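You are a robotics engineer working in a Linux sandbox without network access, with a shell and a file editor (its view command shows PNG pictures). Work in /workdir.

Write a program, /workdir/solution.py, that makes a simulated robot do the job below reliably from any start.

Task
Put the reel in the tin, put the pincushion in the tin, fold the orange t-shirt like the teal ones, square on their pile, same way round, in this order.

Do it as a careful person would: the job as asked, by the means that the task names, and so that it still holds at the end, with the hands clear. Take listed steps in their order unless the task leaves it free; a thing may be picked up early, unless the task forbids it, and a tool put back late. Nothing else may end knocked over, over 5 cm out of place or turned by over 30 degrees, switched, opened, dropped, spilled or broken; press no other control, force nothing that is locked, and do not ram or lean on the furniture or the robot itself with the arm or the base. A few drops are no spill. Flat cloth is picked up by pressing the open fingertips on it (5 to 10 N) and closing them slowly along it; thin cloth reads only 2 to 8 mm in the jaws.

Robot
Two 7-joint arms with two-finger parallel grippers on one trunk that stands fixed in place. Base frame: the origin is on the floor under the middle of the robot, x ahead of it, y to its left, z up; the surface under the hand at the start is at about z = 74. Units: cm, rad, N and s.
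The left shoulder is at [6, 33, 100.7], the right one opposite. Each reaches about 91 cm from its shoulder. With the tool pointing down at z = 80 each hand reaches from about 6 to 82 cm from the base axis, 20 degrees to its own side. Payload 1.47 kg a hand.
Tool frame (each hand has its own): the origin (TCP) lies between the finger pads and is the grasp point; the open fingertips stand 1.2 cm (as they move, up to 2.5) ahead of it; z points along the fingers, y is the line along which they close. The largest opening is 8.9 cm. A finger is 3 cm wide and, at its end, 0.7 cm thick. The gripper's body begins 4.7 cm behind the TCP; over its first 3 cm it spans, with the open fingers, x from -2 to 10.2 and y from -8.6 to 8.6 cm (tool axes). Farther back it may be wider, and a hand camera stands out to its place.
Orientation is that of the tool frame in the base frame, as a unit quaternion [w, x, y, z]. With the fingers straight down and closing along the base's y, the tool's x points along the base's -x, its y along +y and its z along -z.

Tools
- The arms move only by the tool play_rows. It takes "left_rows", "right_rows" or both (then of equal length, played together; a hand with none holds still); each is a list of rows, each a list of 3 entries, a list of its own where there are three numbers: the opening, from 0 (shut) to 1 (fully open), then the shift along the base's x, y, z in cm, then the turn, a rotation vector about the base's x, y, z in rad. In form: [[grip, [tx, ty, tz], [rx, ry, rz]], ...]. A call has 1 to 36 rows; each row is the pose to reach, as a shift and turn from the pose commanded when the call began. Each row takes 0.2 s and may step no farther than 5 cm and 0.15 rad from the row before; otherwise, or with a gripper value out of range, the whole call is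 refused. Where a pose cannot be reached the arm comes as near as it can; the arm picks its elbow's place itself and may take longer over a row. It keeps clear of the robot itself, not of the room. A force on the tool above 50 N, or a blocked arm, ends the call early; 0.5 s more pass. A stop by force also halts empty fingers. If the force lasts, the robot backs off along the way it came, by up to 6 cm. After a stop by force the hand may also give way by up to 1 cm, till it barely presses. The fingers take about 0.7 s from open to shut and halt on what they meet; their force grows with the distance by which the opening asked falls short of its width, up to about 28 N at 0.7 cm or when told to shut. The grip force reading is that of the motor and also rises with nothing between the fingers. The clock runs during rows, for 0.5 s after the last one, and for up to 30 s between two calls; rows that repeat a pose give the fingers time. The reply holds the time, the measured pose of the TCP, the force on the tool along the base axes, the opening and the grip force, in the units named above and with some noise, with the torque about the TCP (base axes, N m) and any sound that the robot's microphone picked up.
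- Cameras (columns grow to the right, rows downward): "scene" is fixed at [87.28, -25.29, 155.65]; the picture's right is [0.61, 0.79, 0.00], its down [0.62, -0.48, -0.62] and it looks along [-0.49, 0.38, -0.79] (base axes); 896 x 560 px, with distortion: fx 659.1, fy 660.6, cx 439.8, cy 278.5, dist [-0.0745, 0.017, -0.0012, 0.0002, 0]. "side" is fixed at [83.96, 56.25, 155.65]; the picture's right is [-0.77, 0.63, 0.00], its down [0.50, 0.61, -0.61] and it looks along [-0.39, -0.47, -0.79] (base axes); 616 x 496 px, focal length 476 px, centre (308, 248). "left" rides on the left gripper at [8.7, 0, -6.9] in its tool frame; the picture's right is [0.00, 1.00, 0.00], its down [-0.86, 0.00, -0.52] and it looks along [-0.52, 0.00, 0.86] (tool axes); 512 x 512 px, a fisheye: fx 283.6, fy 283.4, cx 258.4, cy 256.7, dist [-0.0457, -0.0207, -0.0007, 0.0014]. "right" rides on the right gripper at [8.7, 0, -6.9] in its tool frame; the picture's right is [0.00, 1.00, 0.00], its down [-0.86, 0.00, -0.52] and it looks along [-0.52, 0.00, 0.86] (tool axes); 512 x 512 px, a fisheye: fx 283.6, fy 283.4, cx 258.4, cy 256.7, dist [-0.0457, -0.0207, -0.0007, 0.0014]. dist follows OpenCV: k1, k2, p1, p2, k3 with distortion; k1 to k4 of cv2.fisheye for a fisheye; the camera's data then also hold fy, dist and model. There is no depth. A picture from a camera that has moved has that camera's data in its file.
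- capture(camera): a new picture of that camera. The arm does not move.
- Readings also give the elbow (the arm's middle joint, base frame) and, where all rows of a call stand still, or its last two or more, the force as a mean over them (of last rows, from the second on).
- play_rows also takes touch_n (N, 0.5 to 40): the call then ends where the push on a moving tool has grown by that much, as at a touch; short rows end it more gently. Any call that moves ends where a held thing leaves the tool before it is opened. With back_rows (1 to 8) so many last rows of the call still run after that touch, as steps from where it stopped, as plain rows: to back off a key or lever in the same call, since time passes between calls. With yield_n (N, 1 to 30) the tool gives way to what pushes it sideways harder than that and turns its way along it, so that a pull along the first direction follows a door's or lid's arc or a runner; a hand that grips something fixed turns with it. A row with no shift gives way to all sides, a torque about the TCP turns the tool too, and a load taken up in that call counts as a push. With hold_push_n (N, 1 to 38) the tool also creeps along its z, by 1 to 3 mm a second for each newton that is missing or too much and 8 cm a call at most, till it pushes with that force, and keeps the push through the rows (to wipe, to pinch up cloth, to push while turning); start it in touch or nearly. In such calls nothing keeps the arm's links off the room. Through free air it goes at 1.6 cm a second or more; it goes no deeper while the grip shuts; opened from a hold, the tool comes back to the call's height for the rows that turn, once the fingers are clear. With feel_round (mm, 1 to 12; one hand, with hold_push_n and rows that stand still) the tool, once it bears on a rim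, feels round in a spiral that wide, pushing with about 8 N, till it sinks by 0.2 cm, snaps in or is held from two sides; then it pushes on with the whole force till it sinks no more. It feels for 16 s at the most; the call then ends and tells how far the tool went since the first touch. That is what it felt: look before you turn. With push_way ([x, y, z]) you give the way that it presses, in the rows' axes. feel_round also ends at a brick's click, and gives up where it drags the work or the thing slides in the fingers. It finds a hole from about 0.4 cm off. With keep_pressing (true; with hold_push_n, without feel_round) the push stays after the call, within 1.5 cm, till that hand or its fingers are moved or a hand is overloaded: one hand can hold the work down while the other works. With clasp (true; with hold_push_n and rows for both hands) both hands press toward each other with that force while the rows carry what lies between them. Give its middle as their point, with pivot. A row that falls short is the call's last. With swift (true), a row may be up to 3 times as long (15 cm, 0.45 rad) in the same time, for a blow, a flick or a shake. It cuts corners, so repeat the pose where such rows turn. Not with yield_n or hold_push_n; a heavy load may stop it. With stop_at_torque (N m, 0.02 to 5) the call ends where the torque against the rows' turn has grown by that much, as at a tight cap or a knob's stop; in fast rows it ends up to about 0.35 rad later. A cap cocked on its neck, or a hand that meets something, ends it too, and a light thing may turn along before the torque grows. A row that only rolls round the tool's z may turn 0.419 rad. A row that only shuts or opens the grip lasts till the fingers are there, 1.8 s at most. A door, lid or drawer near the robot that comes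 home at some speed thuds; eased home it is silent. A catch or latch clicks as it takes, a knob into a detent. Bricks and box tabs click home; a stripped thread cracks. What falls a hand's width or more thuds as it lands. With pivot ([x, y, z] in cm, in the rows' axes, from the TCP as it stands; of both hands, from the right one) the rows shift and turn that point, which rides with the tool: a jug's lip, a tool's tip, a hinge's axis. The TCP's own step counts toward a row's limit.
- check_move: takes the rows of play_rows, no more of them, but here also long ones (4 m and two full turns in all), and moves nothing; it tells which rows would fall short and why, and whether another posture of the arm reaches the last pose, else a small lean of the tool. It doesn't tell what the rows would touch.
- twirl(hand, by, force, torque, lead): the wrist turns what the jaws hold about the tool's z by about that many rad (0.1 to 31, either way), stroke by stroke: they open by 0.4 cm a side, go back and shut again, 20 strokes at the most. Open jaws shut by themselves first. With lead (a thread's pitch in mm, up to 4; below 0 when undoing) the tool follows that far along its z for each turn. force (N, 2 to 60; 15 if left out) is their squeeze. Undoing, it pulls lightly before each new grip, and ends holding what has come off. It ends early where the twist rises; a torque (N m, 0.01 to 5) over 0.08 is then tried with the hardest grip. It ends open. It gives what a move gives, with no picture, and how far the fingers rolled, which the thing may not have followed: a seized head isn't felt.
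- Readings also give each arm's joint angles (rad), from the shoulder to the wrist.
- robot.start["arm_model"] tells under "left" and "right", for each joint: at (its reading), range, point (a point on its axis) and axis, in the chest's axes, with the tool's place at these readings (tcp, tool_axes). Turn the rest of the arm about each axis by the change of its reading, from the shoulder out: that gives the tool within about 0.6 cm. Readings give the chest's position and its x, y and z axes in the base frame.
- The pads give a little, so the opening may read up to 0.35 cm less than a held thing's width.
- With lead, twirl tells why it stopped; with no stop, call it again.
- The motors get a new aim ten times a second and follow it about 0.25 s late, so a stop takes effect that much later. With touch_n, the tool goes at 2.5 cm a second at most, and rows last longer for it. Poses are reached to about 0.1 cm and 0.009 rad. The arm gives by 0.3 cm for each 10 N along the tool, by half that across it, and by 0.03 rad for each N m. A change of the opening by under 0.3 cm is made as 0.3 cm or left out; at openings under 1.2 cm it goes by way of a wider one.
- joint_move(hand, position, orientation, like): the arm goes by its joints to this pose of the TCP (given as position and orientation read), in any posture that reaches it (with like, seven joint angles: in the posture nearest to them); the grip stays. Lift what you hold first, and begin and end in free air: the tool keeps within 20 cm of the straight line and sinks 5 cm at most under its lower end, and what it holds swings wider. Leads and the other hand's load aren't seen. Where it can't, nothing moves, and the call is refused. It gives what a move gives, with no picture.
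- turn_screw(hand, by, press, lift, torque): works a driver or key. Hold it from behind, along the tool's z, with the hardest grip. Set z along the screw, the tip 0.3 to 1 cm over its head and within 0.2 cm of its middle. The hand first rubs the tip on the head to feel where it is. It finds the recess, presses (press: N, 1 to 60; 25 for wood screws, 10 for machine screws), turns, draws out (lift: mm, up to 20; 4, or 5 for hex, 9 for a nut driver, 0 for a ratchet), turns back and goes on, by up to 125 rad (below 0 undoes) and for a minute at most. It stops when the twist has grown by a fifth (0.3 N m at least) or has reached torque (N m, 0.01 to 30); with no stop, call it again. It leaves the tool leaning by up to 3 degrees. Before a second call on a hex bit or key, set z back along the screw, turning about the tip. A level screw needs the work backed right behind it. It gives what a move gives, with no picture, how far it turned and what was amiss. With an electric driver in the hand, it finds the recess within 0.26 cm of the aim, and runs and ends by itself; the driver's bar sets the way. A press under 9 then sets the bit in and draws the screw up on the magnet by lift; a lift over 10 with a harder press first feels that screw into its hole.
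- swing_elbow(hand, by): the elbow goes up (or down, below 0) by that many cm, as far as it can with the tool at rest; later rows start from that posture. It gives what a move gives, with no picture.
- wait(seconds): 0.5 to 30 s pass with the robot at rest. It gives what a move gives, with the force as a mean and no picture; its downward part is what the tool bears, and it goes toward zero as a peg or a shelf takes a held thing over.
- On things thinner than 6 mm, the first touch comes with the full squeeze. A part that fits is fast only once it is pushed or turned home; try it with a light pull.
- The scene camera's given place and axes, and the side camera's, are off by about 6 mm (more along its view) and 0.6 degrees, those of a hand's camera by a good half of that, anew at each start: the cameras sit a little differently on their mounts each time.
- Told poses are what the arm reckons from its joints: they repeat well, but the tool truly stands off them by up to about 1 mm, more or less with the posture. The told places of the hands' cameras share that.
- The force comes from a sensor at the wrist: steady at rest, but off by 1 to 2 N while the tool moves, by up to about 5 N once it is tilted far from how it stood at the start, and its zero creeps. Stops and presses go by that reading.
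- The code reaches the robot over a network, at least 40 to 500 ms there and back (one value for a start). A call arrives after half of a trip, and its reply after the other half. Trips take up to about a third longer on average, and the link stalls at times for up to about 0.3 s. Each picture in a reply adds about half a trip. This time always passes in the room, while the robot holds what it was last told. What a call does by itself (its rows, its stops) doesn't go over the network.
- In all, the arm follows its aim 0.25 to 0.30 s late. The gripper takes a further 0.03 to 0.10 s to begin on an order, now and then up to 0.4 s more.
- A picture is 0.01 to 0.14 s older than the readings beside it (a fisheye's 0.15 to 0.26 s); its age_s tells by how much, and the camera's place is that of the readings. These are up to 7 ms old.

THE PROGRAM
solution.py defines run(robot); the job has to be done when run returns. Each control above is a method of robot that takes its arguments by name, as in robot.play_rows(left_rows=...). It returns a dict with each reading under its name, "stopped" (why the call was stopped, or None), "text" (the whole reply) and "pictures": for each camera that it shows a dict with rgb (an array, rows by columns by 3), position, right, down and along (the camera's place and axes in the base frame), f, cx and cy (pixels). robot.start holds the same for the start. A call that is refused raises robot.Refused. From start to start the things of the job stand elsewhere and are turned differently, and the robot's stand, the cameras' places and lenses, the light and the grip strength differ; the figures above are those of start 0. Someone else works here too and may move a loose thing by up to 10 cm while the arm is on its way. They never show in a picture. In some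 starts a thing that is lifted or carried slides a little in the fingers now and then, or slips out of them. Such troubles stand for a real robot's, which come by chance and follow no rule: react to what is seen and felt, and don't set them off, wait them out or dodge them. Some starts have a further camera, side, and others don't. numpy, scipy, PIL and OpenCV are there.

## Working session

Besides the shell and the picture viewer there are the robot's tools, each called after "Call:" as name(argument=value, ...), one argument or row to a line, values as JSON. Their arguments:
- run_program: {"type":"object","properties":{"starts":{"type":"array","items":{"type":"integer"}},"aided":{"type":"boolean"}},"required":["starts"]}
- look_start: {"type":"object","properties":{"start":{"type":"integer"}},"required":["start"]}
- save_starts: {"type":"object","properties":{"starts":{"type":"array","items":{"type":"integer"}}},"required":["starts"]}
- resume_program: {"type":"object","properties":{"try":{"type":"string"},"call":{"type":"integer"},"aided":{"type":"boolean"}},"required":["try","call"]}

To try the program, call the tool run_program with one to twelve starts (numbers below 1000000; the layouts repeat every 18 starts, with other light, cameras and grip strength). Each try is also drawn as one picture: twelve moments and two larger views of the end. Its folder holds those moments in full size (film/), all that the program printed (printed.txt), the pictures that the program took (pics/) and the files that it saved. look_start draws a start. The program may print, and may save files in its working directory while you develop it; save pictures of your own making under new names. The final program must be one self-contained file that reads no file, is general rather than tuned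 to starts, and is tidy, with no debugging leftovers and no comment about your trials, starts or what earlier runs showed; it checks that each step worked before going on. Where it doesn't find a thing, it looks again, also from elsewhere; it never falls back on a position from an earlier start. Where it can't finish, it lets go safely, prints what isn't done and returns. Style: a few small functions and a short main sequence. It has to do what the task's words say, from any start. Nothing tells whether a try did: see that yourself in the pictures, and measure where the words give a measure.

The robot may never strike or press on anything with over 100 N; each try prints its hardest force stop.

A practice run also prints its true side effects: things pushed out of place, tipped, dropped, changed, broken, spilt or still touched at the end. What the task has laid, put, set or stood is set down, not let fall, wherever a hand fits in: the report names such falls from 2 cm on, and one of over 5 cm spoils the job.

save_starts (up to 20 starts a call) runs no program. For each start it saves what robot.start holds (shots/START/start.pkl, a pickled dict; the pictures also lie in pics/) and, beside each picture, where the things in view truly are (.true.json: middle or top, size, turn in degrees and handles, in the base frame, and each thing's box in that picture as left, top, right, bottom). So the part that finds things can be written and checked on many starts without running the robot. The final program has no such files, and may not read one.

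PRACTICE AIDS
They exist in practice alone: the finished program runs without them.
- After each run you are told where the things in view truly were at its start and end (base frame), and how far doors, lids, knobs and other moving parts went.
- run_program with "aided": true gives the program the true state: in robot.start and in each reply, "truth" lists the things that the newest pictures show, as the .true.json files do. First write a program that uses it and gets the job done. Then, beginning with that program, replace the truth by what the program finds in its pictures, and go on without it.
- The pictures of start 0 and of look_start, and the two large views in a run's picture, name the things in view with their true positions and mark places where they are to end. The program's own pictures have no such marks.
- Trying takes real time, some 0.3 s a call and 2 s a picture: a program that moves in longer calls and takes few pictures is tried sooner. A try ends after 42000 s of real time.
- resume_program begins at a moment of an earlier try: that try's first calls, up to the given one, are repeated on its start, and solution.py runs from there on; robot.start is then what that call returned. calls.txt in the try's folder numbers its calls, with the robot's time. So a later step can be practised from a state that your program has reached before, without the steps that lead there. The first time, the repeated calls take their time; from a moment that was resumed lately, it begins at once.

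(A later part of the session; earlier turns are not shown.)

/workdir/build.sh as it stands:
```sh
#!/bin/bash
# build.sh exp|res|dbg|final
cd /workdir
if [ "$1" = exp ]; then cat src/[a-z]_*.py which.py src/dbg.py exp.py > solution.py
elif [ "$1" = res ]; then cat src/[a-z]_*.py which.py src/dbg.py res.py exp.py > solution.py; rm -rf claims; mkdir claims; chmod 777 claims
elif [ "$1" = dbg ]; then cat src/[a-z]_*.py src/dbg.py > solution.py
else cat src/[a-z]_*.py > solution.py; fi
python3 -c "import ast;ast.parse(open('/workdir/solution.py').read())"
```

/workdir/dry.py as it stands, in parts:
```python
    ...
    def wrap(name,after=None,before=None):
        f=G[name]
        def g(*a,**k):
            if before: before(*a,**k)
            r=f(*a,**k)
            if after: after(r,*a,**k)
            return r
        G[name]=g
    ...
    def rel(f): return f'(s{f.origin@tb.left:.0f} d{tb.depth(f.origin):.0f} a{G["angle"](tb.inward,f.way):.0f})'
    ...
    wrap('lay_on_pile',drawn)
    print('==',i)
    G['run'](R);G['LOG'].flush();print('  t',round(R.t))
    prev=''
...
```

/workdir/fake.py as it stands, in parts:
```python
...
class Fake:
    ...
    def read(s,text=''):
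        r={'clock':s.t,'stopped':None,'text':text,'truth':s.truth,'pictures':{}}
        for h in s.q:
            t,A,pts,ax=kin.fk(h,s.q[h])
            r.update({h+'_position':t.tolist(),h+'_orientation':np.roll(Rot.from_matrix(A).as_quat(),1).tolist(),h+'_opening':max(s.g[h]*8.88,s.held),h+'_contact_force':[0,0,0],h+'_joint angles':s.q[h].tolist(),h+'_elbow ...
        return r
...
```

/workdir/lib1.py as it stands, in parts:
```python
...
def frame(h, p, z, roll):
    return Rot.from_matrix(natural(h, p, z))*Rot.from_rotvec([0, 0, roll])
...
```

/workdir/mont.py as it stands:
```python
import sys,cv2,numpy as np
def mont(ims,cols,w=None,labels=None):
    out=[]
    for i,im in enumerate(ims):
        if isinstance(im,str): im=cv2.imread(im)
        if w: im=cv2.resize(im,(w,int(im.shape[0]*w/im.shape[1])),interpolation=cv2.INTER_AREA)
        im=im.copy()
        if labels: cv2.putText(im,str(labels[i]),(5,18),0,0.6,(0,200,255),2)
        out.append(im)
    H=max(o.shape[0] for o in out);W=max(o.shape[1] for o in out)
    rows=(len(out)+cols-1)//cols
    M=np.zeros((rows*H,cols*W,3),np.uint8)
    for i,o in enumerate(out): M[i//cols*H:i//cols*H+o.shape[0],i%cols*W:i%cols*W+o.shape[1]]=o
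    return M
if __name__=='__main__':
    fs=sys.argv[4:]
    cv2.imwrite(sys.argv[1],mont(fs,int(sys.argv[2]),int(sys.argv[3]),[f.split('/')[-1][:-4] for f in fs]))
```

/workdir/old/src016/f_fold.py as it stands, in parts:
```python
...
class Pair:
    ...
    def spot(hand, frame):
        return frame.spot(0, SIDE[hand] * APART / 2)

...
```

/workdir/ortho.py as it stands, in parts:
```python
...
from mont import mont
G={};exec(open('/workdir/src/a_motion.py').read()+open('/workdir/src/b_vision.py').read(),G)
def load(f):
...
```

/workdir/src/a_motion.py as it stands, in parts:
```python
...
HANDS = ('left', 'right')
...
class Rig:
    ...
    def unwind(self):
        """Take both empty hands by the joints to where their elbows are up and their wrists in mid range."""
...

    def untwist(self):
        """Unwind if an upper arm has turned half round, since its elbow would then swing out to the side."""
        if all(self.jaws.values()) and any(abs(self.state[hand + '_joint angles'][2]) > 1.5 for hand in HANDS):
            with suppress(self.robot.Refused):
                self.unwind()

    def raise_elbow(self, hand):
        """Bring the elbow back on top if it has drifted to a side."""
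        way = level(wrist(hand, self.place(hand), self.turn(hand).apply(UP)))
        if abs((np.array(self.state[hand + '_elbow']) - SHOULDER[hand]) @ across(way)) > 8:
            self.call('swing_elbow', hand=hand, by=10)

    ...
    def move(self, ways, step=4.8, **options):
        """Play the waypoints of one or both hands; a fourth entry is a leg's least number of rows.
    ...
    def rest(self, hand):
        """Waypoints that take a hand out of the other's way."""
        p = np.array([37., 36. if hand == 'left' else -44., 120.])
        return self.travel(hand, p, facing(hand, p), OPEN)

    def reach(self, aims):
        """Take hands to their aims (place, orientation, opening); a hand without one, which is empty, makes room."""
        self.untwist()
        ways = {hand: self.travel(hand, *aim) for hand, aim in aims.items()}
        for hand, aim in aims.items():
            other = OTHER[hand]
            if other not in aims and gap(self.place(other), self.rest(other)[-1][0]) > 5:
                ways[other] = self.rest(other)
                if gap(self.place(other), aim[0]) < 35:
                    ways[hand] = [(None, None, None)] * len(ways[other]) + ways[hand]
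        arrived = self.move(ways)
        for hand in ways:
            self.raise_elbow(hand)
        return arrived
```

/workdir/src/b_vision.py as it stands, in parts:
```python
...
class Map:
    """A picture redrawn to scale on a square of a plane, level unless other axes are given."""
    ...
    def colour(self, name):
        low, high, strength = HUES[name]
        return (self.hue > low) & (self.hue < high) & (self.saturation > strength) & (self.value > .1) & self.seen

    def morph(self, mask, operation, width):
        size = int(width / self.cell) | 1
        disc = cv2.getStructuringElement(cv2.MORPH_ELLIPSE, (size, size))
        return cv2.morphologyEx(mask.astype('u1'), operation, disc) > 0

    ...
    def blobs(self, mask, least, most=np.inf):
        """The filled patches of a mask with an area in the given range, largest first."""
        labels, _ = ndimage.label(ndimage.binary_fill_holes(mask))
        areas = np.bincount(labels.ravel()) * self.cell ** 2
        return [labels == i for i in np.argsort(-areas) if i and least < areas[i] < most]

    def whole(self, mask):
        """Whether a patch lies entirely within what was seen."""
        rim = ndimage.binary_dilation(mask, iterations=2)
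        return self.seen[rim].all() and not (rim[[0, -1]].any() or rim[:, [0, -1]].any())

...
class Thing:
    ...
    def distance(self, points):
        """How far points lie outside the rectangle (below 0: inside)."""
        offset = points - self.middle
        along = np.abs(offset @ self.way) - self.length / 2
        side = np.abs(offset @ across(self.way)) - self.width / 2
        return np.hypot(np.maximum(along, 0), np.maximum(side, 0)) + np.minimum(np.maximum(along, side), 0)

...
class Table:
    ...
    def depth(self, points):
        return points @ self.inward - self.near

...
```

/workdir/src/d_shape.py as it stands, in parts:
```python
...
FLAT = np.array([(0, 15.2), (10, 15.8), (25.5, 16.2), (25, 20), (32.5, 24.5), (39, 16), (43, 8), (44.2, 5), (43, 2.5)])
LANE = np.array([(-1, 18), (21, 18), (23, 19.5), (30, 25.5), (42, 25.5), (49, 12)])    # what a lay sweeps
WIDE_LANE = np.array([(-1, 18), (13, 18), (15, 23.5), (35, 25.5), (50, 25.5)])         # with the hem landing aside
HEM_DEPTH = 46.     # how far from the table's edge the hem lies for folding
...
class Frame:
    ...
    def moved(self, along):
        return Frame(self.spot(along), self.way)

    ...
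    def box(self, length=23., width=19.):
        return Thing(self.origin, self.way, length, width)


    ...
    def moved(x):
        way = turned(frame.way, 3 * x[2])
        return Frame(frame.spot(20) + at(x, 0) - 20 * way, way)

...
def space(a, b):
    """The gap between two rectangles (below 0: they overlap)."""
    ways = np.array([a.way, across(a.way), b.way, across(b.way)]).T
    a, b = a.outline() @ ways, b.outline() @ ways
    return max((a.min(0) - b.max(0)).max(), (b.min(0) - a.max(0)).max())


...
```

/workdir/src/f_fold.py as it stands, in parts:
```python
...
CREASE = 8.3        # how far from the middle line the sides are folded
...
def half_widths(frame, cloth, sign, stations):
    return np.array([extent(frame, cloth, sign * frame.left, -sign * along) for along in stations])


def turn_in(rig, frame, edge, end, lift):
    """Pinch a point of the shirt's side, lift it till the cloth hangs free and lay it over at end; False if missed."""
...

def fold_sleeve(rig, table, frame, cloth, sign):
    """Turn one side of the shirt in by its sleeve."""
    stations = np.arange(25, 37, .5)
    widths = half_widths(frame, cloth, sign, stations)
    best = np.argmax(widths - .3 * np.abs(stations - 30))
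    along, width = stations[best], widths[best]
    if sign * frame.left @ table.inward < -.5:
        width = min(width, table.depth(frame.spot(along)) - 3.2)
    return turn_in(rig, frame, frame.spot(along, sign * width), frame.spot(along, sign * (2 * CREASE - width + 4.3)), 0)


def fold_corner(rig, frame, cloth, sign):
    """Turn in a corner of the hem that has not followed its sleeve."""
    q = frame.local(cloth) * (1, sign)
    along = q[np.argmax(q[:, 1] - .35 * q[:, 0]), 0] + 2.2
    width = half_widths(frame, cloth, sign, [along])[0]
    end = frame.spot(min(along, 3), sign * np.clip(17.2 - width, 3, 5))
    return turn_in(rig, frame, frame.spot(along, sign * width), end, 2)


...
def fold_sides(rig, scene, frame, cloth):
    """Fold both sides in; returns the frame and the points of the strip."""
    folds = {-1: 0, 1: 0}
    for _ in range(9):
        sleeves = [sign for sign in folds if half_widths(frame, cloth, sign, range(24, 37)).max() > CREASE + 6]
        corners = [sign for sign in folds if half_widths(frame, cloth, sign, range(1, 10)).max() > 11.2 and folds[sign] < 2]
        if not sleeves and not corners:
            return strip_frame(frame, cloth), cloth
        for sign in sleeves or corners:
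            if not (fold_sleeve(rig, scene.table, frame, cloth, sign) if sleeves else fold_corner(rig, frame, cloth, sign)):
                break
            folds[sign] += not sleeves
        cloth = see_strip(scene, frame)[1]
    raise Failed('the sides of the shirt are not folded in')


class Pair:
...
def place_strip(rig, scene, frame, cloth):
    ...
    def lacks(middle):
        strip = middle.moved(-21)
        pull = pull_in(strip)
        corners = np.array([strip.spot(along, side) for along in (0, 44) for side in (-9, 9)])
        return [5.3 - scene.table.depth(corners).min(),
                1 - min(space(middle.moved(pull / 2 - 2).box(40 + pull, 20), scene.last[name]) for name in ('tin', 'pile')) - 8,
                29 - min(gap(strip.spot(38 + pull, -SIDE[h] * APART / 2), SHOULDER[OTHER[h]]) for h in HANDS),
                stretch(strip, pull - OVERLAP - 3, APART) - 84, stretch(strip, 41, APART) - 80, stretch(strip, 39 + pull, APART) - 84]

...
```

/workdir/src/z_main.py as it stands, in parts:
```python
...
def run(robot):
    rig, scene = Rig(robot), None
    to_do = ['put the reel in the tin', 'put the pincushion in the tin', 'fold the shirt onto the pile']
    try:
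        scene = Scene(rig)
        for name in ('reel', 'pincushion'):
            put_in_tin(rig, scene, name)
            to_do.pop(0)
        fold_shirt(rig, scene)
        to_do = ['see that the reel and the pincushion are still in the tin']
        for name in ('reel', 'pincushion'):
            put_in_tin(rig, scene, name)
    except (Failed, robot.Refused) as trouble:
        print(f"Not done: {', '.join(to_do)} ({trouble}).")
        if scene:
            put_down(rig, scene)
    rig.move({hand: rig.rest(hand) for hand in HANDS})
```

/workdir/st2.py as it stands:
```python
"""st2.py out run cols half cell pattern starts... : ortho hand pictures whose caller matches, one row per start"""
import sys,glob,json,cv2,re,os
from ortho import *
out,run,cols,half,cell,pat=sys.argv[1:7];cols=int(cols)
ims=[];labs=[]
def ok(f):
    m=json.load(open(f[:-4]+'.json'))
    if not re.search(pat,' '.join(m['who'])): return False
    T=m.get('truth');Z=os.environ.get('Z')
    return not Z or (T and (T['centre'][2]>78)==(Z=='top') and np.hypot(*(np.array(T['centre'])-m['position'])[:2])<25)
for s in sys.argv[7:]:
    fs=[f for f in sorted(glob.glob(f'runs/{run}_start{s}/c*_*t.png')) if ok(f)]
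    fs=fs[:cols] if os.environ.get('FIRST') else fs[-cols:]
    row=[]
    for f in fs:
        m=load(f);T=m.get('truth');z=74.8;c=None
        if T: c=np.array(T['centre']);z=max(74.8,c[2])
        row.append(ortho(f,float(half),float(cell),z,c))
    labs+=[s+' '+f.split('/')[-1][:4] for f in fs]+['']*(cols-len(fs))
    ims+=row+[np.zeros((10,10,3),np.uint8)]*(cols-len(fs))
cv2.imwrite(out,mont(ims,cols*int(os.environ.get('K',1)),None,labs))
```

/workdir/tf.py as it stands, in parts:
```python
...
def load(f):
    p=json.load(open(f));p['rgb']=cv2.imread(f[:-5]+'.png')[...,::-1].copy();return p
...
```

```bash
cd /workdir; python3 - <<'E'
f='src/d_shape.py';s=open(f).read()
s=s.replace("LANE = np.array([(-1, 18), (21, 18), (23, 19.5), (30, 25.5), (42, 25.5), (49, 12)])    # what a lay sweeps\nWIDE_LANE = np.array([(-1, 18), (13, 18), (15, 23.5), (35, 25.5), (50, 25.5)])         # with the hem landing aside",
"LANE = np.array([(-10, 12), (-1, 18), (21, 18), (23, 19.5), (30, 25.5), (42, 25.5), (49, 12)])    # room for folding\nWIDE_LANE = np.array([(-1, 18), (13, 18), (15, 23.5), (35, 25.5), (50, 25.5)])    # room for the first lay")
open(f,'w').write(s)
f='src/f_fold.py';s=open(f).read()
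s=s.replace("""                1 - min(space(middle.moved(pull / 2 - 2).box(40 + pull, 20), scene.last[name]) for name in ('tin', 'pile')) - 8,
""","""                2 - space(middle.box(44, 20), scene.last['tin']),
                -7 - space(middle.moved(pull / 2 - 2).box(40 + pull, 20), scene.last['pile']),
""")
open(f,'w').write(s)
E
./build.sh dbg; (D=a python3 dry.py 2 4 11 > /tmp/a.txt 2>&1 &  D=b python3 dry.py 0 3 5 6 > /tmp/b.txt 2>&1; wait); cat /tmp/a.txt /tmp/b.txt | grep -v 'arms 1 L5\|q7 2.7' | cut -c1-190; python3 -c "
import pickle,numpy as np
L=pickle.load(open('layouts.pkl','rb'))
for i in (2,4,11):
  o=L[i];w=o['inward'];l=np.array([-w[1],w[0],0]);t=o['tin'];print(i,t[0]@l,t[0]@w-o['near'],t[0],np.degrees(np.arctan2(t[1]@l,t[1]@w)))
"
```

```text
== 2
  lanes (s8 d46 a180) (s39 d26 a-90) short 0.0 pile (s-27 d36 a-33)
  tin [ 19. -10.]
  slide 0 (s7 d28 a-88) (s12 d20 a-103)
  across (s43 d28 a-102) pull 22 (s16 d22 a78)
  slide 0.5 (s16 d22 a78) (s19 d15 a66)
  slide 4.2 (s-27 d36 a-33) (s-10 d13 a53)
  lay (s19 d15 a67) (s-9 d13 a48) space 1.8 radii [72, 84, 78]
  slide 4.9 (s-9 d13 a48) (s-27 d36 a-27)
  tin [-19.  10.]
  t 256
== 4
  lanes (s8 d46 a180) (s39 d23 a-90) short 0.0 pile (s-26 d37 a-26)
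  tin [21. -2.]
  slide 0 (s7 d25 a-88) (s17 d17 a-104)
  across (s48 d25 a-103) pull 22 (s20 d18 a77)
  slide 0.5 (s20 d18 a76) (s26 d11 a86)
  slide 4.2 (s-26 d37 a-27) (s-2 d12 a61)
  lay (s26 d11 a86) (s-2 d12 a57) space 2.1 radii [74, 84, 79]
  slide 4.9 (s-2 d12 a57) (s-26 d37 a-21)
  tin [-21.   2.]
  t 231
== 11
  lanes (s7 d46 a180) (s40 d26 a-90) short 0.0 pile (s-29 d31 a-11)
  tin [ 21. -10.]
  tin [ 4. -0.]
  slide 0 (s7 d28 a-88) (s13 d21 a-102)
  across (s44 d28 a-101) pull 22 (s16 d22 a79)
  slide 0.5 (s16 d22 a79) (s19 d16 a64)
  slide 4.2 (s-29 d31 a-11) (s-10 d13 a50)
  lay (s19 d16 a64) (s-10 d13 a47) space 2.1 radii [71, 84, 78]
  slide 4.9 (s-10 d13 a47) (s-29 d31 a-5)
  tin [-25.  10.]
  t 261
    #154 play_ 20 ['slide_tin:954', 'return_tin:988']  ['!! right q3 0.1 q4 1.94 q5 1.6 q6 0.5 q7 2.2']
    #155 play_ 4 ['slide_tin:955', 'return_tin:988']  ['!! right q3 0.1 q4 2.00 q5 1.6 q6 0.5 q7 2.2']
== 0
  lanes (s-1 d46 a180) (s-1 d46 a180) short 0.0 pile (s-37 d36 a34)
  slide 0 (s-2 d34 a-178) (s-2 d37 a180)
  across (s-2 d49 a-180) pull 14 (s-2 d30 a0)
  slide 4.2 (s-37 d36 a34) (s-25 d21 a10)
  lay (s-2 d30 a0) (s-25 d21 a11) space 2.7 radii [63, 83, 71]
  slide 4.9 (s-25 d21 a11) (s-37 d36 a28)
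  t 193
== 3
  lanes (s31 d46 a180) (s31 d46 a180) short 12.5 pile (s-2 d32 a19)
  slide 4.2 (s-2 d32 a19) (s-25 d32 a-0)
  lanes (s10 d46 a180) (s10 d46 a180) short 0.5 pile (s-25 d31 a1)
  slide 0 (s9 d33 a-178) (s10 d37 a180)
  across (s10 d49 a-180) pull 18 (s10 d25 a0)
  slide 4.2 (s-25 d32 a1) (s-20 d26 a12)
  lay (s10 d25 a-0) (s-20 d26 a11) space 9.1 radii [65, 83, 71]
  slide 4.9 (s-20 d26 a11) (s-2 d32 a13)
  t 216
== 5
  lanes (s10 d46 a180) (s10 d46 a180) short 5.0 pile (s-22 d33 a11)
  tin [11.  0.]
  slide 0 (s9 d29 a-178) (s10 d38 a178)
  across (s10 d49 a178) pull 22 (s11 d21 a-2)
  slide 4.2 (s-22 d33 a11) (s-14 d25 a17)
  lay (s11 d21 a-2) (s-14 d25 a17) space 3.0 radii [66, 83, 71]
  slide 4.9 (s-14 d25 a17) (s-22 d33 a17)
  tin [-11.   0.]
  t 214
== 6
  lanes (s-4 d46 a180) (s-4 d46 a180) short 0.0 pile (s-36 d35 a-11)
  tin [13. -0.]
  slide 0 (s-5 d34 a-178) (s-5 d37 a180)
  across (s-5 d49 a180) pull 15 (s-5 d28 a-0)
  slide 4.2 (s-36 d35 a-11) (s-27 d19 a8)
  lay (s-4 d28 a-1) (s-27 d19 a7) space 2.7 radii [64, 83, 71]
  slide 4.9 (s-27 d19 a7) (s-36 d35 a-5)
  tin [-13.   0.]
  t 210
2 37.00182664174628 22.23974618729123 [ 76.4 -19.   75.7] -165.00000000000003
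4 39.237499350848836 13.858449491602343 [ 74.6 -16.7  75.7] 46.5
11 31.285511590336174 21.524012457068977 [ 71.3 -22.1  75.7] -168.0
```

```bash
cd /workdir; sed -i 's/LANE = np.array(\[(-10, 12), (-1, 18)/LANE = np.array([(-4, 12), (-1, 18)/' src/d_shape.py; python3 - <<'E'
f='dry.py';s=open(f).read()
if 'settle' not in s:
    s=s.replace("    print('==',i)\n","    if os.environ.get('S'): wrap('settle',lambda r,f,lacks:print('    settle',rel(f),np.round(lacks(f),1),'->',rel(r),np.round(lacks(r),1)))\n    print('==',i)\n")
open(f,'w').write(s)
E
./build.sh dbg; (S=1 D=a python3 dry.py 2 11 > /tmp/a.txt 2>&1 &  S=1 D=b python3 dry.py 4 > /tmp/b.txt 2>&1; wait); cat /tmp/a.txt /tmp/b.txt | grep -v 'arms 1 L5\|q7 2.7' | cut -c1-190
```

```text
== 2
  lanes (s8 d46 a180) (s39 d26 a-90) short 0.0 pile (s-27 d36 a-33)
  tin [13. -8.]
    settle (s18 d27 a-88) [-12.2  -3.4   2.7 -13.5   1.5  11.5  16.7   0. ] -> (s20 d23 a-105) [-3.5  0.7 -9.5  1.  -1.3  0.8  0.5  0.3]
  slide 0 (s7 d28 a-88) (s10 d21 a-105)
    settle (s20 d24 a-104) [-4.1  0.6 -8.8  0.3 -1.1  1.3  1.3  0. ] -> (s21 d24 a-105) [-3.6  0.6 -9.6  1.  -0.9  0.8  0.3  0.1]
  across (s41 d29 a-104) pull 22 (s14 d22 a76)
    settle (s-27 d36 a76) [-24.6 -58.7  31.7  10.2  22.8  -3. ] -> (s-10 d13 a53) [  0.6 -37.    0.2   2.3   0.2   1. ]
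    settle (s14 d22 a76) [-10.9 -16.    2.    2.8   2.8  -8.4] -> (s18 d15 a70) [-2.7 -9.2 -7.   0.5 -0.   0.1]
  slide 0.5 (s14 d22 a76) (s18 d15 a70)
  slide 4.2 (s-27 d36 a-33) (s-10 d13 a53)
  lay (s18 d15 a70) (s-10 d13 a49) space 2.0 radii [72, 84, 79]
  slide 4.9 (s-10 d13 a49) (s-27 d36 a-27)
  tin [-13.   8.]
  t 247
== 11
  lanes (s7 d46 a180) (s40 d26 a-90) short 0.0 pile (s-29 d31 a-11)
  tin [ 19. -10.]
    settle (s18 d27 a-88) [-12.2  -3.5  -2.7 -12.4   0.4  10.2  15.3   0. ] -> (s23 d25 a-106) [-4.9  0.2 -7.2  0.2 -0.4  0.2 -1.3  1. ]
  slide 0 (s7 d28 a-88) (s13 d22 a-106)
    settle (s23 d25 a-105) [-5.5  0.3 -7.3 -0.6 -0.2  0.9 -0.2  0. ] -> (s24 d25 a-107) [-4.9 -0.1 -7.8  0.1 -0.1  0.1 -1.8  0.1]
  across (s44 d31 a-105) pull 22 (s16 d24 a75)
    settle (s-29 d31 a75) [-19.5 -60.6  27.9   9.2  18.4  -4.9] -> (s-9 d13 a49) [  0.4 -37.6  -1.5   1.9   0.1   0.4]
    settle (s17 d24 a75) [-12.5 -14.5   1.9   2.7   0.9  -9.9] -> (s20 d16 a61) [-3.3 -9.  -7.7  0.3  0.   0. ]
  slide 0.5 (s17 d24 a75) (s20 d16 a61)
  slide 4.2 (s-29 d31 a-11) (s-9 d13 a49)
  lay (s20 d16 a62) (s-9 d13 a46) space 2.0 radii [71, 84, 77]
  slide 4.9 (s-9 d13 a46) (s-29 d31 a-5)
  tin [-19.  10.]
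  t 247
== 4
  lanes (s8 d46 a180) (s39 d23 a-90) short 0.0 pile (s-26 d37 a-26)
  tin [15. -2.]
    settle (s18 d24 a-88) [ -9.2  -3.7   1.7 -14.4   3.6  13.2  18.1   0. ] -> (s24 d20 a-105) [  0.4   0.4 -15.5   0.3   0.3   0.8  -0.9   0.2]
  slide 0 (s7 d25 a-88) (s14 d17 a-105)
    settle (s24 d20 a-105) [ -0.2   0.4 -14.6  -0.4   0.5   1.4   0.1   0. ] -> (s25 d20 a-106) [  0.4   0.4 -15.7   0.4   0.4   0.7  -1.1   0. ]
  across (s45 d25 a-105) pull 22 (s17 d18 a75)
    settle (s-26 d37 a75) [-25.7 -52.6  36.   11.3  28.   -3.3] -> (s-3 d11 a61) [  1.4 -30.    0.9   2.5   0.    1.8]
    settle (s17 d18 a75) [ -7.1 -12.8   2.4   2.9   5.6  -4.6] -> (s25 d11 a87) [-1.7 -7.6 -4.5  1.1 -0.1  0.2]
  slide 0.5 (s17 d18 a75) (s25 d11 a87)
  slide 4.2 (s-26 d37 a-27) (s-3 d11 a61)
  lay (s25 d11 a86) (s-3 d12 a57) space 2.3 radii [74, 84, 79]
  slide 4.9 (s-3 d12 a57) (s-26 d37 a-21)
  tin [-15.   2.]
  t 247
```

```bash
cd /workdir; cat post.py; python3 post.py 018 | cut -c1-200 | head -30; for s in 40 48; do n=$(grep -n '^M unwind' runs/018_start$s/log.txt | sed -n 2p | cut -d: -f1); sed -n "$((n-14)),$((n+1))p" runs/018_start$s/log.txt | grep '^#' | sed 's/ r=[0-9]*//; s/ F\[[^]]*\]//g' | cut -c1-250; echo; done
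```

```text
"""post.py run : first calls where an arm's posture is off"""
import re,sys,glob,json
for f in sorted(glob.glob(f'runs/{sys.argv[1]}_start*/log.txt')):
    out=[];bad={'L':False,'R':False};emax=0
    for l in open(f):
        if 'leant' in l or 'blocked' in l or 'above' in l: out.append(l.strip()[:110])
        if not l.startswith('#'): continue
        for m in re.finditer(r'([LR])(\[[^]]*\]) F\[[^]]*\] o=\S+ e=(\S+) q=(\[[^]]*\])',l):
            h,p,e,q=m[1],m[2],float(m[3]),json.loads(m[4])
            if h=='L' and int(l.split()[0][1:])>2: emax=max(emax,e)
            b=abs(q[2])>1.2 or abs(q[4])>1.7
            if b!=bad[h] and int(l.split()[0][1:])>2: out.append(f"{'OFF' if b else 'ok '} {l.split()[0]} {re.search(r'\[.*?\]',l)[0]} {h}{p} e={e} q={m[4]}")
            bad[h]=b
    print(f.split('/')[1],'left elbow max',emax);[print('   ',o) for o in out[:int(sys.argv[2]) if len(sys.argv)>2 else 6]]
018_start38 left elbow max 34.0
    OFF #119 ['look_at_cloth:803', 'see_strip:1294'] R[59.7,-37.8,112.0] e=-28.0 q=[1.0,0.3,-1.3,1.5,0.3,1.4,-0.2]
    ok  #121 ['pinch:1005', 'turn_in:1256'] R[66.9,-17.1,81.3] e=-19.0 q=[0.8,0.8,-0.7,1.4,0.6,1.1,-0.9]
    OFF #176 ['pinch:1005', 'take:1337'] L[47.5,-26.1,82.0] e=7.0 q=[-1.6,-0.9,2.4,1.4,0.7,0.6,-0.6]
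    ok  #184 ['unwind:254', '_unw:1599'] L[48.0,27.0,108.0] e=34.0 q=[0.1,-0.5,0.0,2.3,0.0,0.9,0.0]
018_start40 left elbow max 53.0
    OFF #190 ['look_at_cloth:803', 'see_folded:816'] L[37.0,36.0,120.0] e=53.0 q=[-1.7,0.9,2.4,1.7,-0.6,2.1,0.7]
    ok  #193 ['unwind:254', '_unw:1599'] L[48.0,27.0,108.0] e=34.0 q=[0.1,-0.5,0.0,2.3,0.0,0.9,-0.0]
018_start41 left elbow max 41.0
018_start42 left elbow max 43.0
018_start44 left elbow max 44.0
    OFF #155 ['pinch:1005', 'take:1337'] R[61.4,-7.0,82.1] e=-11.0 q=[-1.9,-0.9,2.1,1.8,1.1,0.9,1.0]
    ok  #164 ['unwind:254', '_unw:1599'] R[48.0,-27.1,108.0] e=-34.0 q=[0.1,-0.5,0.0,2.3,0.0,0.9,0.0]
018_start45 left elbow max 41.0
018_start46 left elbow max 44.0
018_start48 left elbow max 42.0
    OFF #130 ['look_at_cloth:803', 'see_folded:816'] R[37.0,-43.9,120.1] e=-50.0 q=[-2.0,0.8,2.4,1.7,-0.5,2.0,0.6]
    ok  #134 ['unwind:254', '_unw:1599'] R[48.0,-27.0,108.0] e=-34.0 q=[0.1,-0.5,0.0,2.3,0.0,0.9,-0.0]
018_start49 left elbow max 41.0
    OFF #114 ['pinch:1005', 'take:1337'] R[47.2,3.3,81.8] e=-14.0 q=[-1.6,-0.6,2.2,2.0,0.8,0.7,1.7]
    ok  #125 ['unwind:254', '_unw:1599'] R[48.0,-27.0,108.0] e=-34.0 q=[0.1,-0.5,0.0,2.3,0.0,0.9,0.0]
018_start50 left elbow max 40.0
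    OFF #130 ['pinch:1005', 'take:1337'] R[47.3,2.9,81.8] e=-14.0 q=[-1.6,-0.6,2.2,2.0,0.8,0.7,1.8]
    ok  #141 ['unwind:254', '_unw:1599'] R[48.1,-27.0,108.0] e=-34.0 q=[0.1,-0.5,0.0,2.3,0.0,0.9,-0.0]
018_start52 left elbow max 41.0
018_start53 left elbow max 44.0
    OFF #123 ['pinch:1005', 'take:1337'] R[48.7,-0.9,81.8] e=-11.0 q=[-1.4,-0.8,1.9,2.0,1.0,0.9,1.5]
    ok  #134 ['unwind:254', '_unw:1599'] R[48.0,-27.0,108.0] e=-34.0 q=[0.1,-0.5,0.0,2.3,0.0,0.9,-0.0]
#184 play_ 17 ['pinch:1005', 'take:1337'] t=339.6 L[52.2,-26.8,82.2] o=4.83 e=14 q=[0.6,1.1,0.7,1.1,-1.1,1.0,0.7] R[60.6,-36.5,82.2] o=4.88 e=-41 q=[-0.5,0.6,0.3,1.7,0.2,1.1,0.4]
#185 play_ 3 ['pinch:1007', 'take:1337'] t=340.8 L[52.1,-26.9,77.2] o=4.83 e=14 q=[0.6,1.2,0.7,1.1,-1.1,0.9,0.7] R[60.5,-36.6,77.2] o=4.88 e=-42 q=[-0.5,0.7,0.3,1.7,0.2,1.0,0.4]
#186 play_ 4 ['pinch:1012', 'take:1337'] t=342.3 L[53.7,-25.3,77.2] o=0.81 e=15 q=[0.6,1.2,0.7,1.1,-1.1,0.9,0.7] R[62.3,-35.0,77.2] o=0.69 e=-41 q=[-0.4,0.7,0.3,1.6,0.2,1.0,0.5]
#187 play_ 20 ['carry:1341', '_split:1594'] t=347.0 L[53.0,-36.1,103.6] o=0.76 e=17 q=[0.5,1.0,0.9,1.0,-1.2,0.6,0.1] R[55.2,-49.4,104.0] o=0.6 e=-38 q=[-0.7,0.1,0.2,1.7,0.5,1.3,0.6]
#188 play_ 14 ['carry:1341', '_split:1594'] t=351.3 L[34.4,-42.4,82.0] o=0.76 e=9 q=[0.9,1.2,0.8,1.0,-1.2,0.8,0.4] R[36.9,-54.9,82.0] o=0.55 e=-39 q=[-0.8,0.1,0.1,2.4,0.4,0.9,0.2]
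#189 play_ 5 ['let_go:1025', 'lay_on_pile:1454'] t=353.8 L[33.5,-42.6,92.7] o=3.15 e=9 q=[0.9,1.1,0.9,0.9,-1.1,0.9,0.3] R[36.0,-55.2,92.8] o=3.15 e=-35 q=[-0.9,-0.1,0.0,2.3,0.4,1.2,0.2]
#190 play_ 28 ['look_at_cloth:803', 'see_folded:816'] t=360.1 L[37.0,36.0,120.0] o=8.88 e=53 q=[-1.7,0.9,2.4,1.7,-0.6,2.1,0.7] R[43.6,-45.7,106.8] o=3.15 e=-30 q=[-0.7,-0.3,0.3,2.0,0.1,1.4,-0.1]
#191 swing 0 ['raise_elbow:267', 'look_at_cloth:803'] t=362.0 L[37.0,35.9,120.0] o=8.88 e=36 q=[-2.9,0.5,2.9,1.8,-0.1,1.8,0.1]
#192 pic c192_right ['look_at_cloth:803', 'see_folded:816'] [[[50.6, -39.9, 80.7], [52.1, -52.1, 78.3], [50.8, -46.1, 78.4], [41.0, -40.1, 78.3]], [53.0, -41.0, 79.8], 0.24, 83.3]
#193 joint 0 ['unwind:254', '_unw:1599'] t=366.6 L[48.0,27.0,108.0] o=8.88 e=34 q=[0.1,-0.5,0.0,2.3,0.0,0.9,-0.0]

#126 play_ 9 ['carry:1341', '_split:1594'] t=280.1 L[57.4,10.1,94.5] o=0.24 e=26 q=[0.7,0.3,-0.3,1.7,0.2,1.1,1.8] R[56.9,-2.8,94.5] o=0.24 e=-32 q=[-0.1,0.5,0.8,1.6,-0.3,1.1,2.3]
#127 play_ 5 ['carry:1341', '_split:1594'] t=282.1 L[69.3,10.1,88.8] o=0.24 e=23 q=[0.5,0.8,-0.3,1.2,0.3,1.2,1.7] R[68.8,-3.0,88.9] o=0.24 e=-28 q=[0.1,1.0,0.7,1.0,-0.5,1.3,2.2]
#128 play_ 4 ['carry:1341', '_split:1594'] t=283.9 L[78.2,10.2,80.0] o=0.24 e=24 q=[0.4,1.1,-0.2,1.0,0.4,0.9,1.6] R[77.6,-3.4,80.1] o=0.27 e=-29 q=[0.0,1.2,0.6,1.0,-0.5,0.8,2.1]
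#129 play_ 7 ['let_go:1025', 'fold_across:1387'] t=287.0 L[82.2,10.2,88.3] o=3.24 e=24 q=[0.4,1.0,-0.2,0.9,0.4,0.9,1.6] R[81.5,-3.6,88.5] o=3.16 e=-29 q=[0.0,1.1,0.7,0.9,-0.6,0.8,2.0]
#130 play_ 30 ['look_at_cloth:803', 'see_folded:816'] t=294.9 L[63.5,6.6,106.2] o=3.24 e=25 q=[0.5,0.4,-0.0,1.2,0.0,1.3,-0.0] R[37.0,-43.9,120.1] o=8.88 e=-50 q=[-2.0,0.8,2.4,1.7,-0.5,2.0,0.6]
#131 swing 0 ['raise_elbow:267', 'look_at_cloth:803'] t=296.8 R[37.0,-43.9,120.2] o=8.88 e=-37 q=[-2.9,0.4,2.8,1.7,-0.2,1.8,0.2]
#132 pic c132_left ['look_at_cloth:803', 'see_folded:816'] [[[79.0, 4.3, 75.2], [77.7, 3.3, 74.6], [66.9, 0.6, 75.8], [66.3, 7.4, 74.9]], [80.7, 3.0, 74.5], 0.27, 80.6]
#133 joint 0 ['unwind:254', '_unw:1599'] t=299.7 L[48.0,27.0,108.0] o=3.24 e=34 q=[0.1,-0.5,-0.0,2.3,-0.0,0.9,0.0]
```

```bash
cd /workdir; python3 - <<'E'
f='src/a_motion.py';s=open(f).read()
old=s[s.index("    def untwist(self):"):s.index("    def raise_elbow")]
new='''    def untwist(self, busy=()):
        """Unwind if an upper arm has turned so far that its elbow could swing out; an arm that withdraws does so sooner."""
        twisted = [abs(self.state[hand + '_joint angles'][2]) > (1.5 if hand in busy else .65) for hand in HANDS]
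        if any(twisted) and all(self.jaws.values()):
            with suppress(self.robot.Refused):
                self.unwind()

'''
s=s.replace(old,new).replace("        self.untwist()\n        ways = {hand: self.travel","        self.untwist(aims)\n        ways = {hand: self.travel")
open(f,'w').write(s)
f='src/z_main.py';s=open(f).read()
s=s.replace("    rig.move({hand: rig.rest(hand) for hand in HANDS})","    rig.untwist()\n    rig.move({hand: rig.rest(hand) for hand in HANDS})")
open(f,'w').write(s)
E
grep '^M see' runs/018_start49/log.txt | grep 'teal' | cut -c1-170; K=1 FIRST=1 python3 st2.py view/a.png 018 5 40 .28 'find_flap|find:.*take_sleeve|lay_out|see_strip' 49
```

```text
M see t81 teal 4.2 (s-26.3 d19.3 a10) [20.7,17.1] ends [10.8,10.7] [8.3,8.9,9.1] [8.4,8.7,8.9] [('[-0.3,-0.3]', 1), ('[1.0,-0.5]', -2)] 
M see t259 teal 4.2 (s-28.1 d19.9 a14) [20.8,18.4] ends [10.9,10.8] [9.2,9.5,9.5] [9.1,9.5,9.5] [('[-0.6,0.4]', -2), ('[1.2,-1.6]', 0)] 
M see t271 teal 4.2 (s-26.0 d18.8 a13) [20.9,18.5] ends [11.0,10.9] [9.3,9.6,9.6] [9.2,9.6,9.5] [('[-0.5,0.4]', -2), ('[1.2,-1.6]', 0)] 
M see t301 teal+orange 5.2 (s-25.7 d19.0 a12) [22.3,19.5] ends [11.9,11.9] [9.4,10.0,10.0] [9.4,9.3,10.5] [('[-0.8,0.1]', -1), ('[0.9,-1.8]', 1)] [[6.6,2.9],[6.4,-1.5],[3
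```

View /workdir/view/a.png

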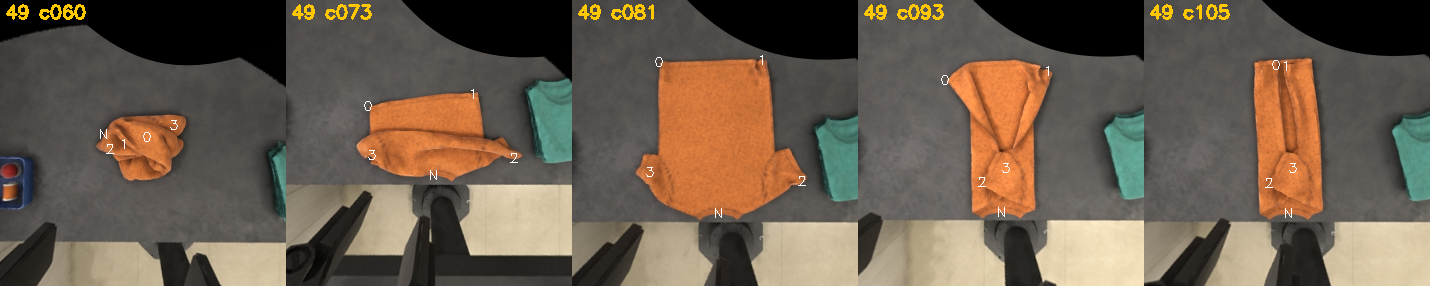

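```bash
cd /workdir; grep -E "^#(6[5-9]|7[0-9]|8[0-9]|9[0-3]) play" runs/018_start49/log.txt | grep 'R\[' | sed 's/ r=[0-9]*//; s/ q=\[[^]]*\]//g; s/L\[[^R]*//' | cut -c1-170; python3 - <<'E'
from tf import *
for f in sorted(glob.glob('runs/018_start49/c[0-9]*t.json')):
    p=load(f);v=Map(p,np.array([61,-27,78.2]),22,.2);m=v.blobs(v.morph(v.colour('teal'),cv2.MORPH_OPEN,2),100)
    if m: P=v.points[m[0]];print(f[-15:],v.whole(m[0]),P[np.abs(P[:,0]-60)<1][:,1].max().round(1),P.mean(0).round(1),np.round(p['position']))
E
```

```text
#66 play_ 4 ['lowest_tip:1122', 'take_other_sleeve:1142'] t=104.2 R[45.2,8.5,92.0] F[2.9,-1.2,1.0] o=8.89 e=-21
#68 play_ 6 ['take_other_sleeve:1147', 'open_by_sleeves:1157'] t=111.5 R[53.5,9.8,93.1] F[2.9,-0.8,1.3] o=0.44 e=-19
#70 play_ 26 ['open_by_sleeves:1165', 'lay_out:1222'] t=117.9 R[50.8,-12.8,77.8] F[-0.2,-0.1,-0.1] o=0.4 e=-31
#71 play_ 5 ['let_go:1025', 'open_by_sleeves:1167'] t=120.0 R[50.8,-13.8,86.9] F[-0.2,-0.2,-0.2] o=3.52 e=-31
#72 play_ 33 ['look_at_cloth:803', 'lay_out:1225'] t=127.5 R[37.0,-44.0,120.0] F[-0.1,-0.2,0.3] o=8.84 e=-28
#74 play_ 15 ['pinch:1005', 'lay_by_hem:1192'] t=132.2 R[66.8,-4.0,81.4] F[-0.1,-0.1,0.0] o=4.75 e=-27
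#75 play_ 3 ['pinch:1007', 'lay_by_hem:1192'] t=133.6 R[66.8,-3.9,76.5] F[-0.8,-0.4,2.2] o=4.75 e=-26
#76 play_ 4 ['pinch:1012', 'lay_by_hem:1192'] t=135.0 R[66.7,-1.8,76.7] F[-0.9,-1.4,6.8] o=0.24 e=-25
#77 play_ 15 ['lay_by_hem:1201', 'lay_out:1233'] t=139.5 R[44.5,-3.0,121.8] F[-0.2,-0.1,-0.4] o=0.24 e=-28
#78 play_ 19 ['lay_by_hem:1202', 'lay_out:1233'] t=144.4 R[84.1,-3.4,77.1] F[1.8,-1.7,2.0] o=0.24 e=-25
#79 play_ 5 ['let_go:1025', 'lay_by_hem:1203'] t=146.2 R[84.1,-3.4,86.7] F[2.4,-1.7,1.4] o=4.44 e=-27
#80 play_ 26 ['look_at_cloth:803', 'lay_out:1225'] t=153.1 R[37.0,-44.0,120.0] F[-0.3,-0.1,0.1] o=8.89 e=-27
#87 play_ 24 ['pinch:1005', 'turn_in:1256'] t=170.9 R[56.2,-14.8,81.4] F[0.1,-0.3,-0.1] o=4.88 e=-35
#88 play_ 3 ['pinch:1007', 'turn_in:1256'] t=172.2 R[56.2,-14.7,76.5] F[0.1,-0.4,2.3] o=4.93 e=-34
#89 play_ 4 ['pinch:1012', 'turn_in:1256'] t=173.9 R[56.4,-12.4,76.7] F[-0.1,-2.4,9.9] o=0.24 e=-34
#90 play_ 15 ['turn_in:1260', 'fold_sleeve:1274'] t=177.6 R[55.0,13.7,77.8] F[-0.1,-0.5,0.7] o=0.24 e=-19
#91 play_ 6 ['let_go:1025', 'turn_in:1262'] t=179.9 R[54.7,17.2,86.7] F[0.4,0.1,-0.3] o=3.17 e=-16
#92 play_ 23 ['look_at_cloth:803', 'see_strip:1294'] t=185.9 R[37.0,-44.0,120.1] F[0.1,0.0,-0.1] o=8.89 e=-29
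/c003_left.json False -15.2 [ 60.  -22.1  78.2] [ 53.  26. 118.]
c004_right.json True -16.8 [ 60.8 -25.8  78.2] [ 53. -26. 118.]
c031_right.json False -16.6 [ 63.8 -22.   78.2] [ 72.  -6. 104.]
/c033_left.json False -17.0 [ 60.9 -25.1  78.2] [ 72.  -5. 104.]
/c034_left.json False -17.2 [ 61.  -25.2  78.2] [ 72.  -5. 104.]
c052_right.json True -17.0 [ 61.1 -25.8  78.2] [ 61. -26. 114.]
c054_right.json True -17.0 [ 61.1 -25.8  78.2] [ 61. -26. 114.]
/c060_left.json False -15.8 [ 60.4 -21.3  78.2] [ 71.  19. 114.]
/c073_left.json False -16.2 [ 57.6 -21.2  78.2] [ 59.  10. 114.]
/c081_left.json False -16.6 [ 60.4 -25.4  78.2] [ 64.  10. 122.]
/c093_left.json False -18.4 [ 60.6 -26.4  78.2] [ 65.  10. 120.]
/c105_left.json False -18.6 [ 60.7 -26.7  78.2] [ 65.  10. 120.]
/c113_left.json False -18.4 [ 61.4 -26.9  78.2] [ 69.  11. 120.]
/c127_left.json False -18.2 [ 59.9 -24.3  78.2] [ 67.  11. 114.]
c129_right.json True -18.2 [ 61.7 -27.6  78.2] [ 61. -26. 114.]
c138_right.json True -15.8 [ 60.6 -25.5  78.2] [ 61. -25. 114.]
/c140_left.json False -16.0 [ 59.4 -23.6  78.2] [ 67.  10. 114.]
```

```bash
cd /workdir; python3 - <<'E'
f='src/f_fold.py';s=open(f).read()
old=s[s.index("def fold_sleeve"):s.index("def fold_corner")]
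new='''def finger_fits(scene, p):
    """Whether a fingertip can come down on the table at p."""
    return scene.table.depth(p) > 1.2 and all(scene.last[name].distance(p) > 3.2 for name in ('tin', 'pile'))


def fold_sleeve(rig, scene, frame, cloth, sign):
    """Turn one side of the shirt in by its sleeve."""
    stations = np.arange(25, 37, .5)
    widths = half_widths(frame, cloth, sign, stations)
    best = np.argmax(widths - .3 * np.abs(stations - 30))
    along, width = stations[best], widths[best]
    while width > 17 and not finger_fits(scene, frame.spot(along, sign * (width + 2))):
        width -= .3
    return turn_in(rig, frame, frame.spot(along, sign * width), frame.spot(along, sign * (2 * CREASE - width + 4.3)), 0)


'''
s=s.replace(old,new).replace("fold_sleeve(rig, scene.table, frame","fold_sleeve(rig, scene, frame")
open(f,'w').write(s)
E
./build.sh dbg; (V=1 D=a python3 dry.py 0 1 2 3 4 5 6 7 8 > /tmp/a.txt 2>&1 &  V=1 D=b python3 dry.py 9 10 11 12 13 14 15 16 17 > /tmp/b.txt 2>&1; wait); cat /tmp/a.txt /tmp/b.txt | grep -v 'arms 1 L5\|q7 2.7' | grep -E '^==|  t [0-9]|!!|Not done|Error|Traceback|M unwind|M side \[3' | cut -c1-150 | sed 's/ *M unwind/ U/; s/ *M side \[[0-9.]*,/ S/; s/\] \[.*//' | tr '\n' ' ' | sed 's/==/\n==/g'
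```

```text
== 0   t 193  U t0  S-23.8  S24.4 
== 1   t 188  U t0  S-24.4  S24.6 
== 2   t 247  U t0  S-24.2  S24.6 
== 3   t 216  U t0  S-24.3  S24.5 
== 4   t 247  U t0  S-21.3  S24.5 
== 5   t 214  U t0  S-24.3  S24.5 
== 6   t 210  U t0  S-23.5  S24.4 
== 7   t 206  U t0  S-24.4  S21.4 
== 8   t 216  U t0  S-24.6  S24.5 
== 9   t 212  U t0  S-24.5  S21.5 
== 10   t 211  U t0  S-24.6  S24.5 
== 11   t 247  U t0  S-24.3  S24.5 
== 12   t 204  U t0  S-22.6  S24.5 
== 13   t 165  U t0  S-24.4  S21.3 
== 14   t 219  U t0  S-24.5  S21.5 
== 15   t 212  U t0  S-24.3  S24.5 
== 16   t 214  U t0  S-24.4  S24.4 
== 17   t 217  U t0  S-24.6  S21.7 
```

```bash
cd /workdir; cp -r src old/src019
```

```text
(no output)
```

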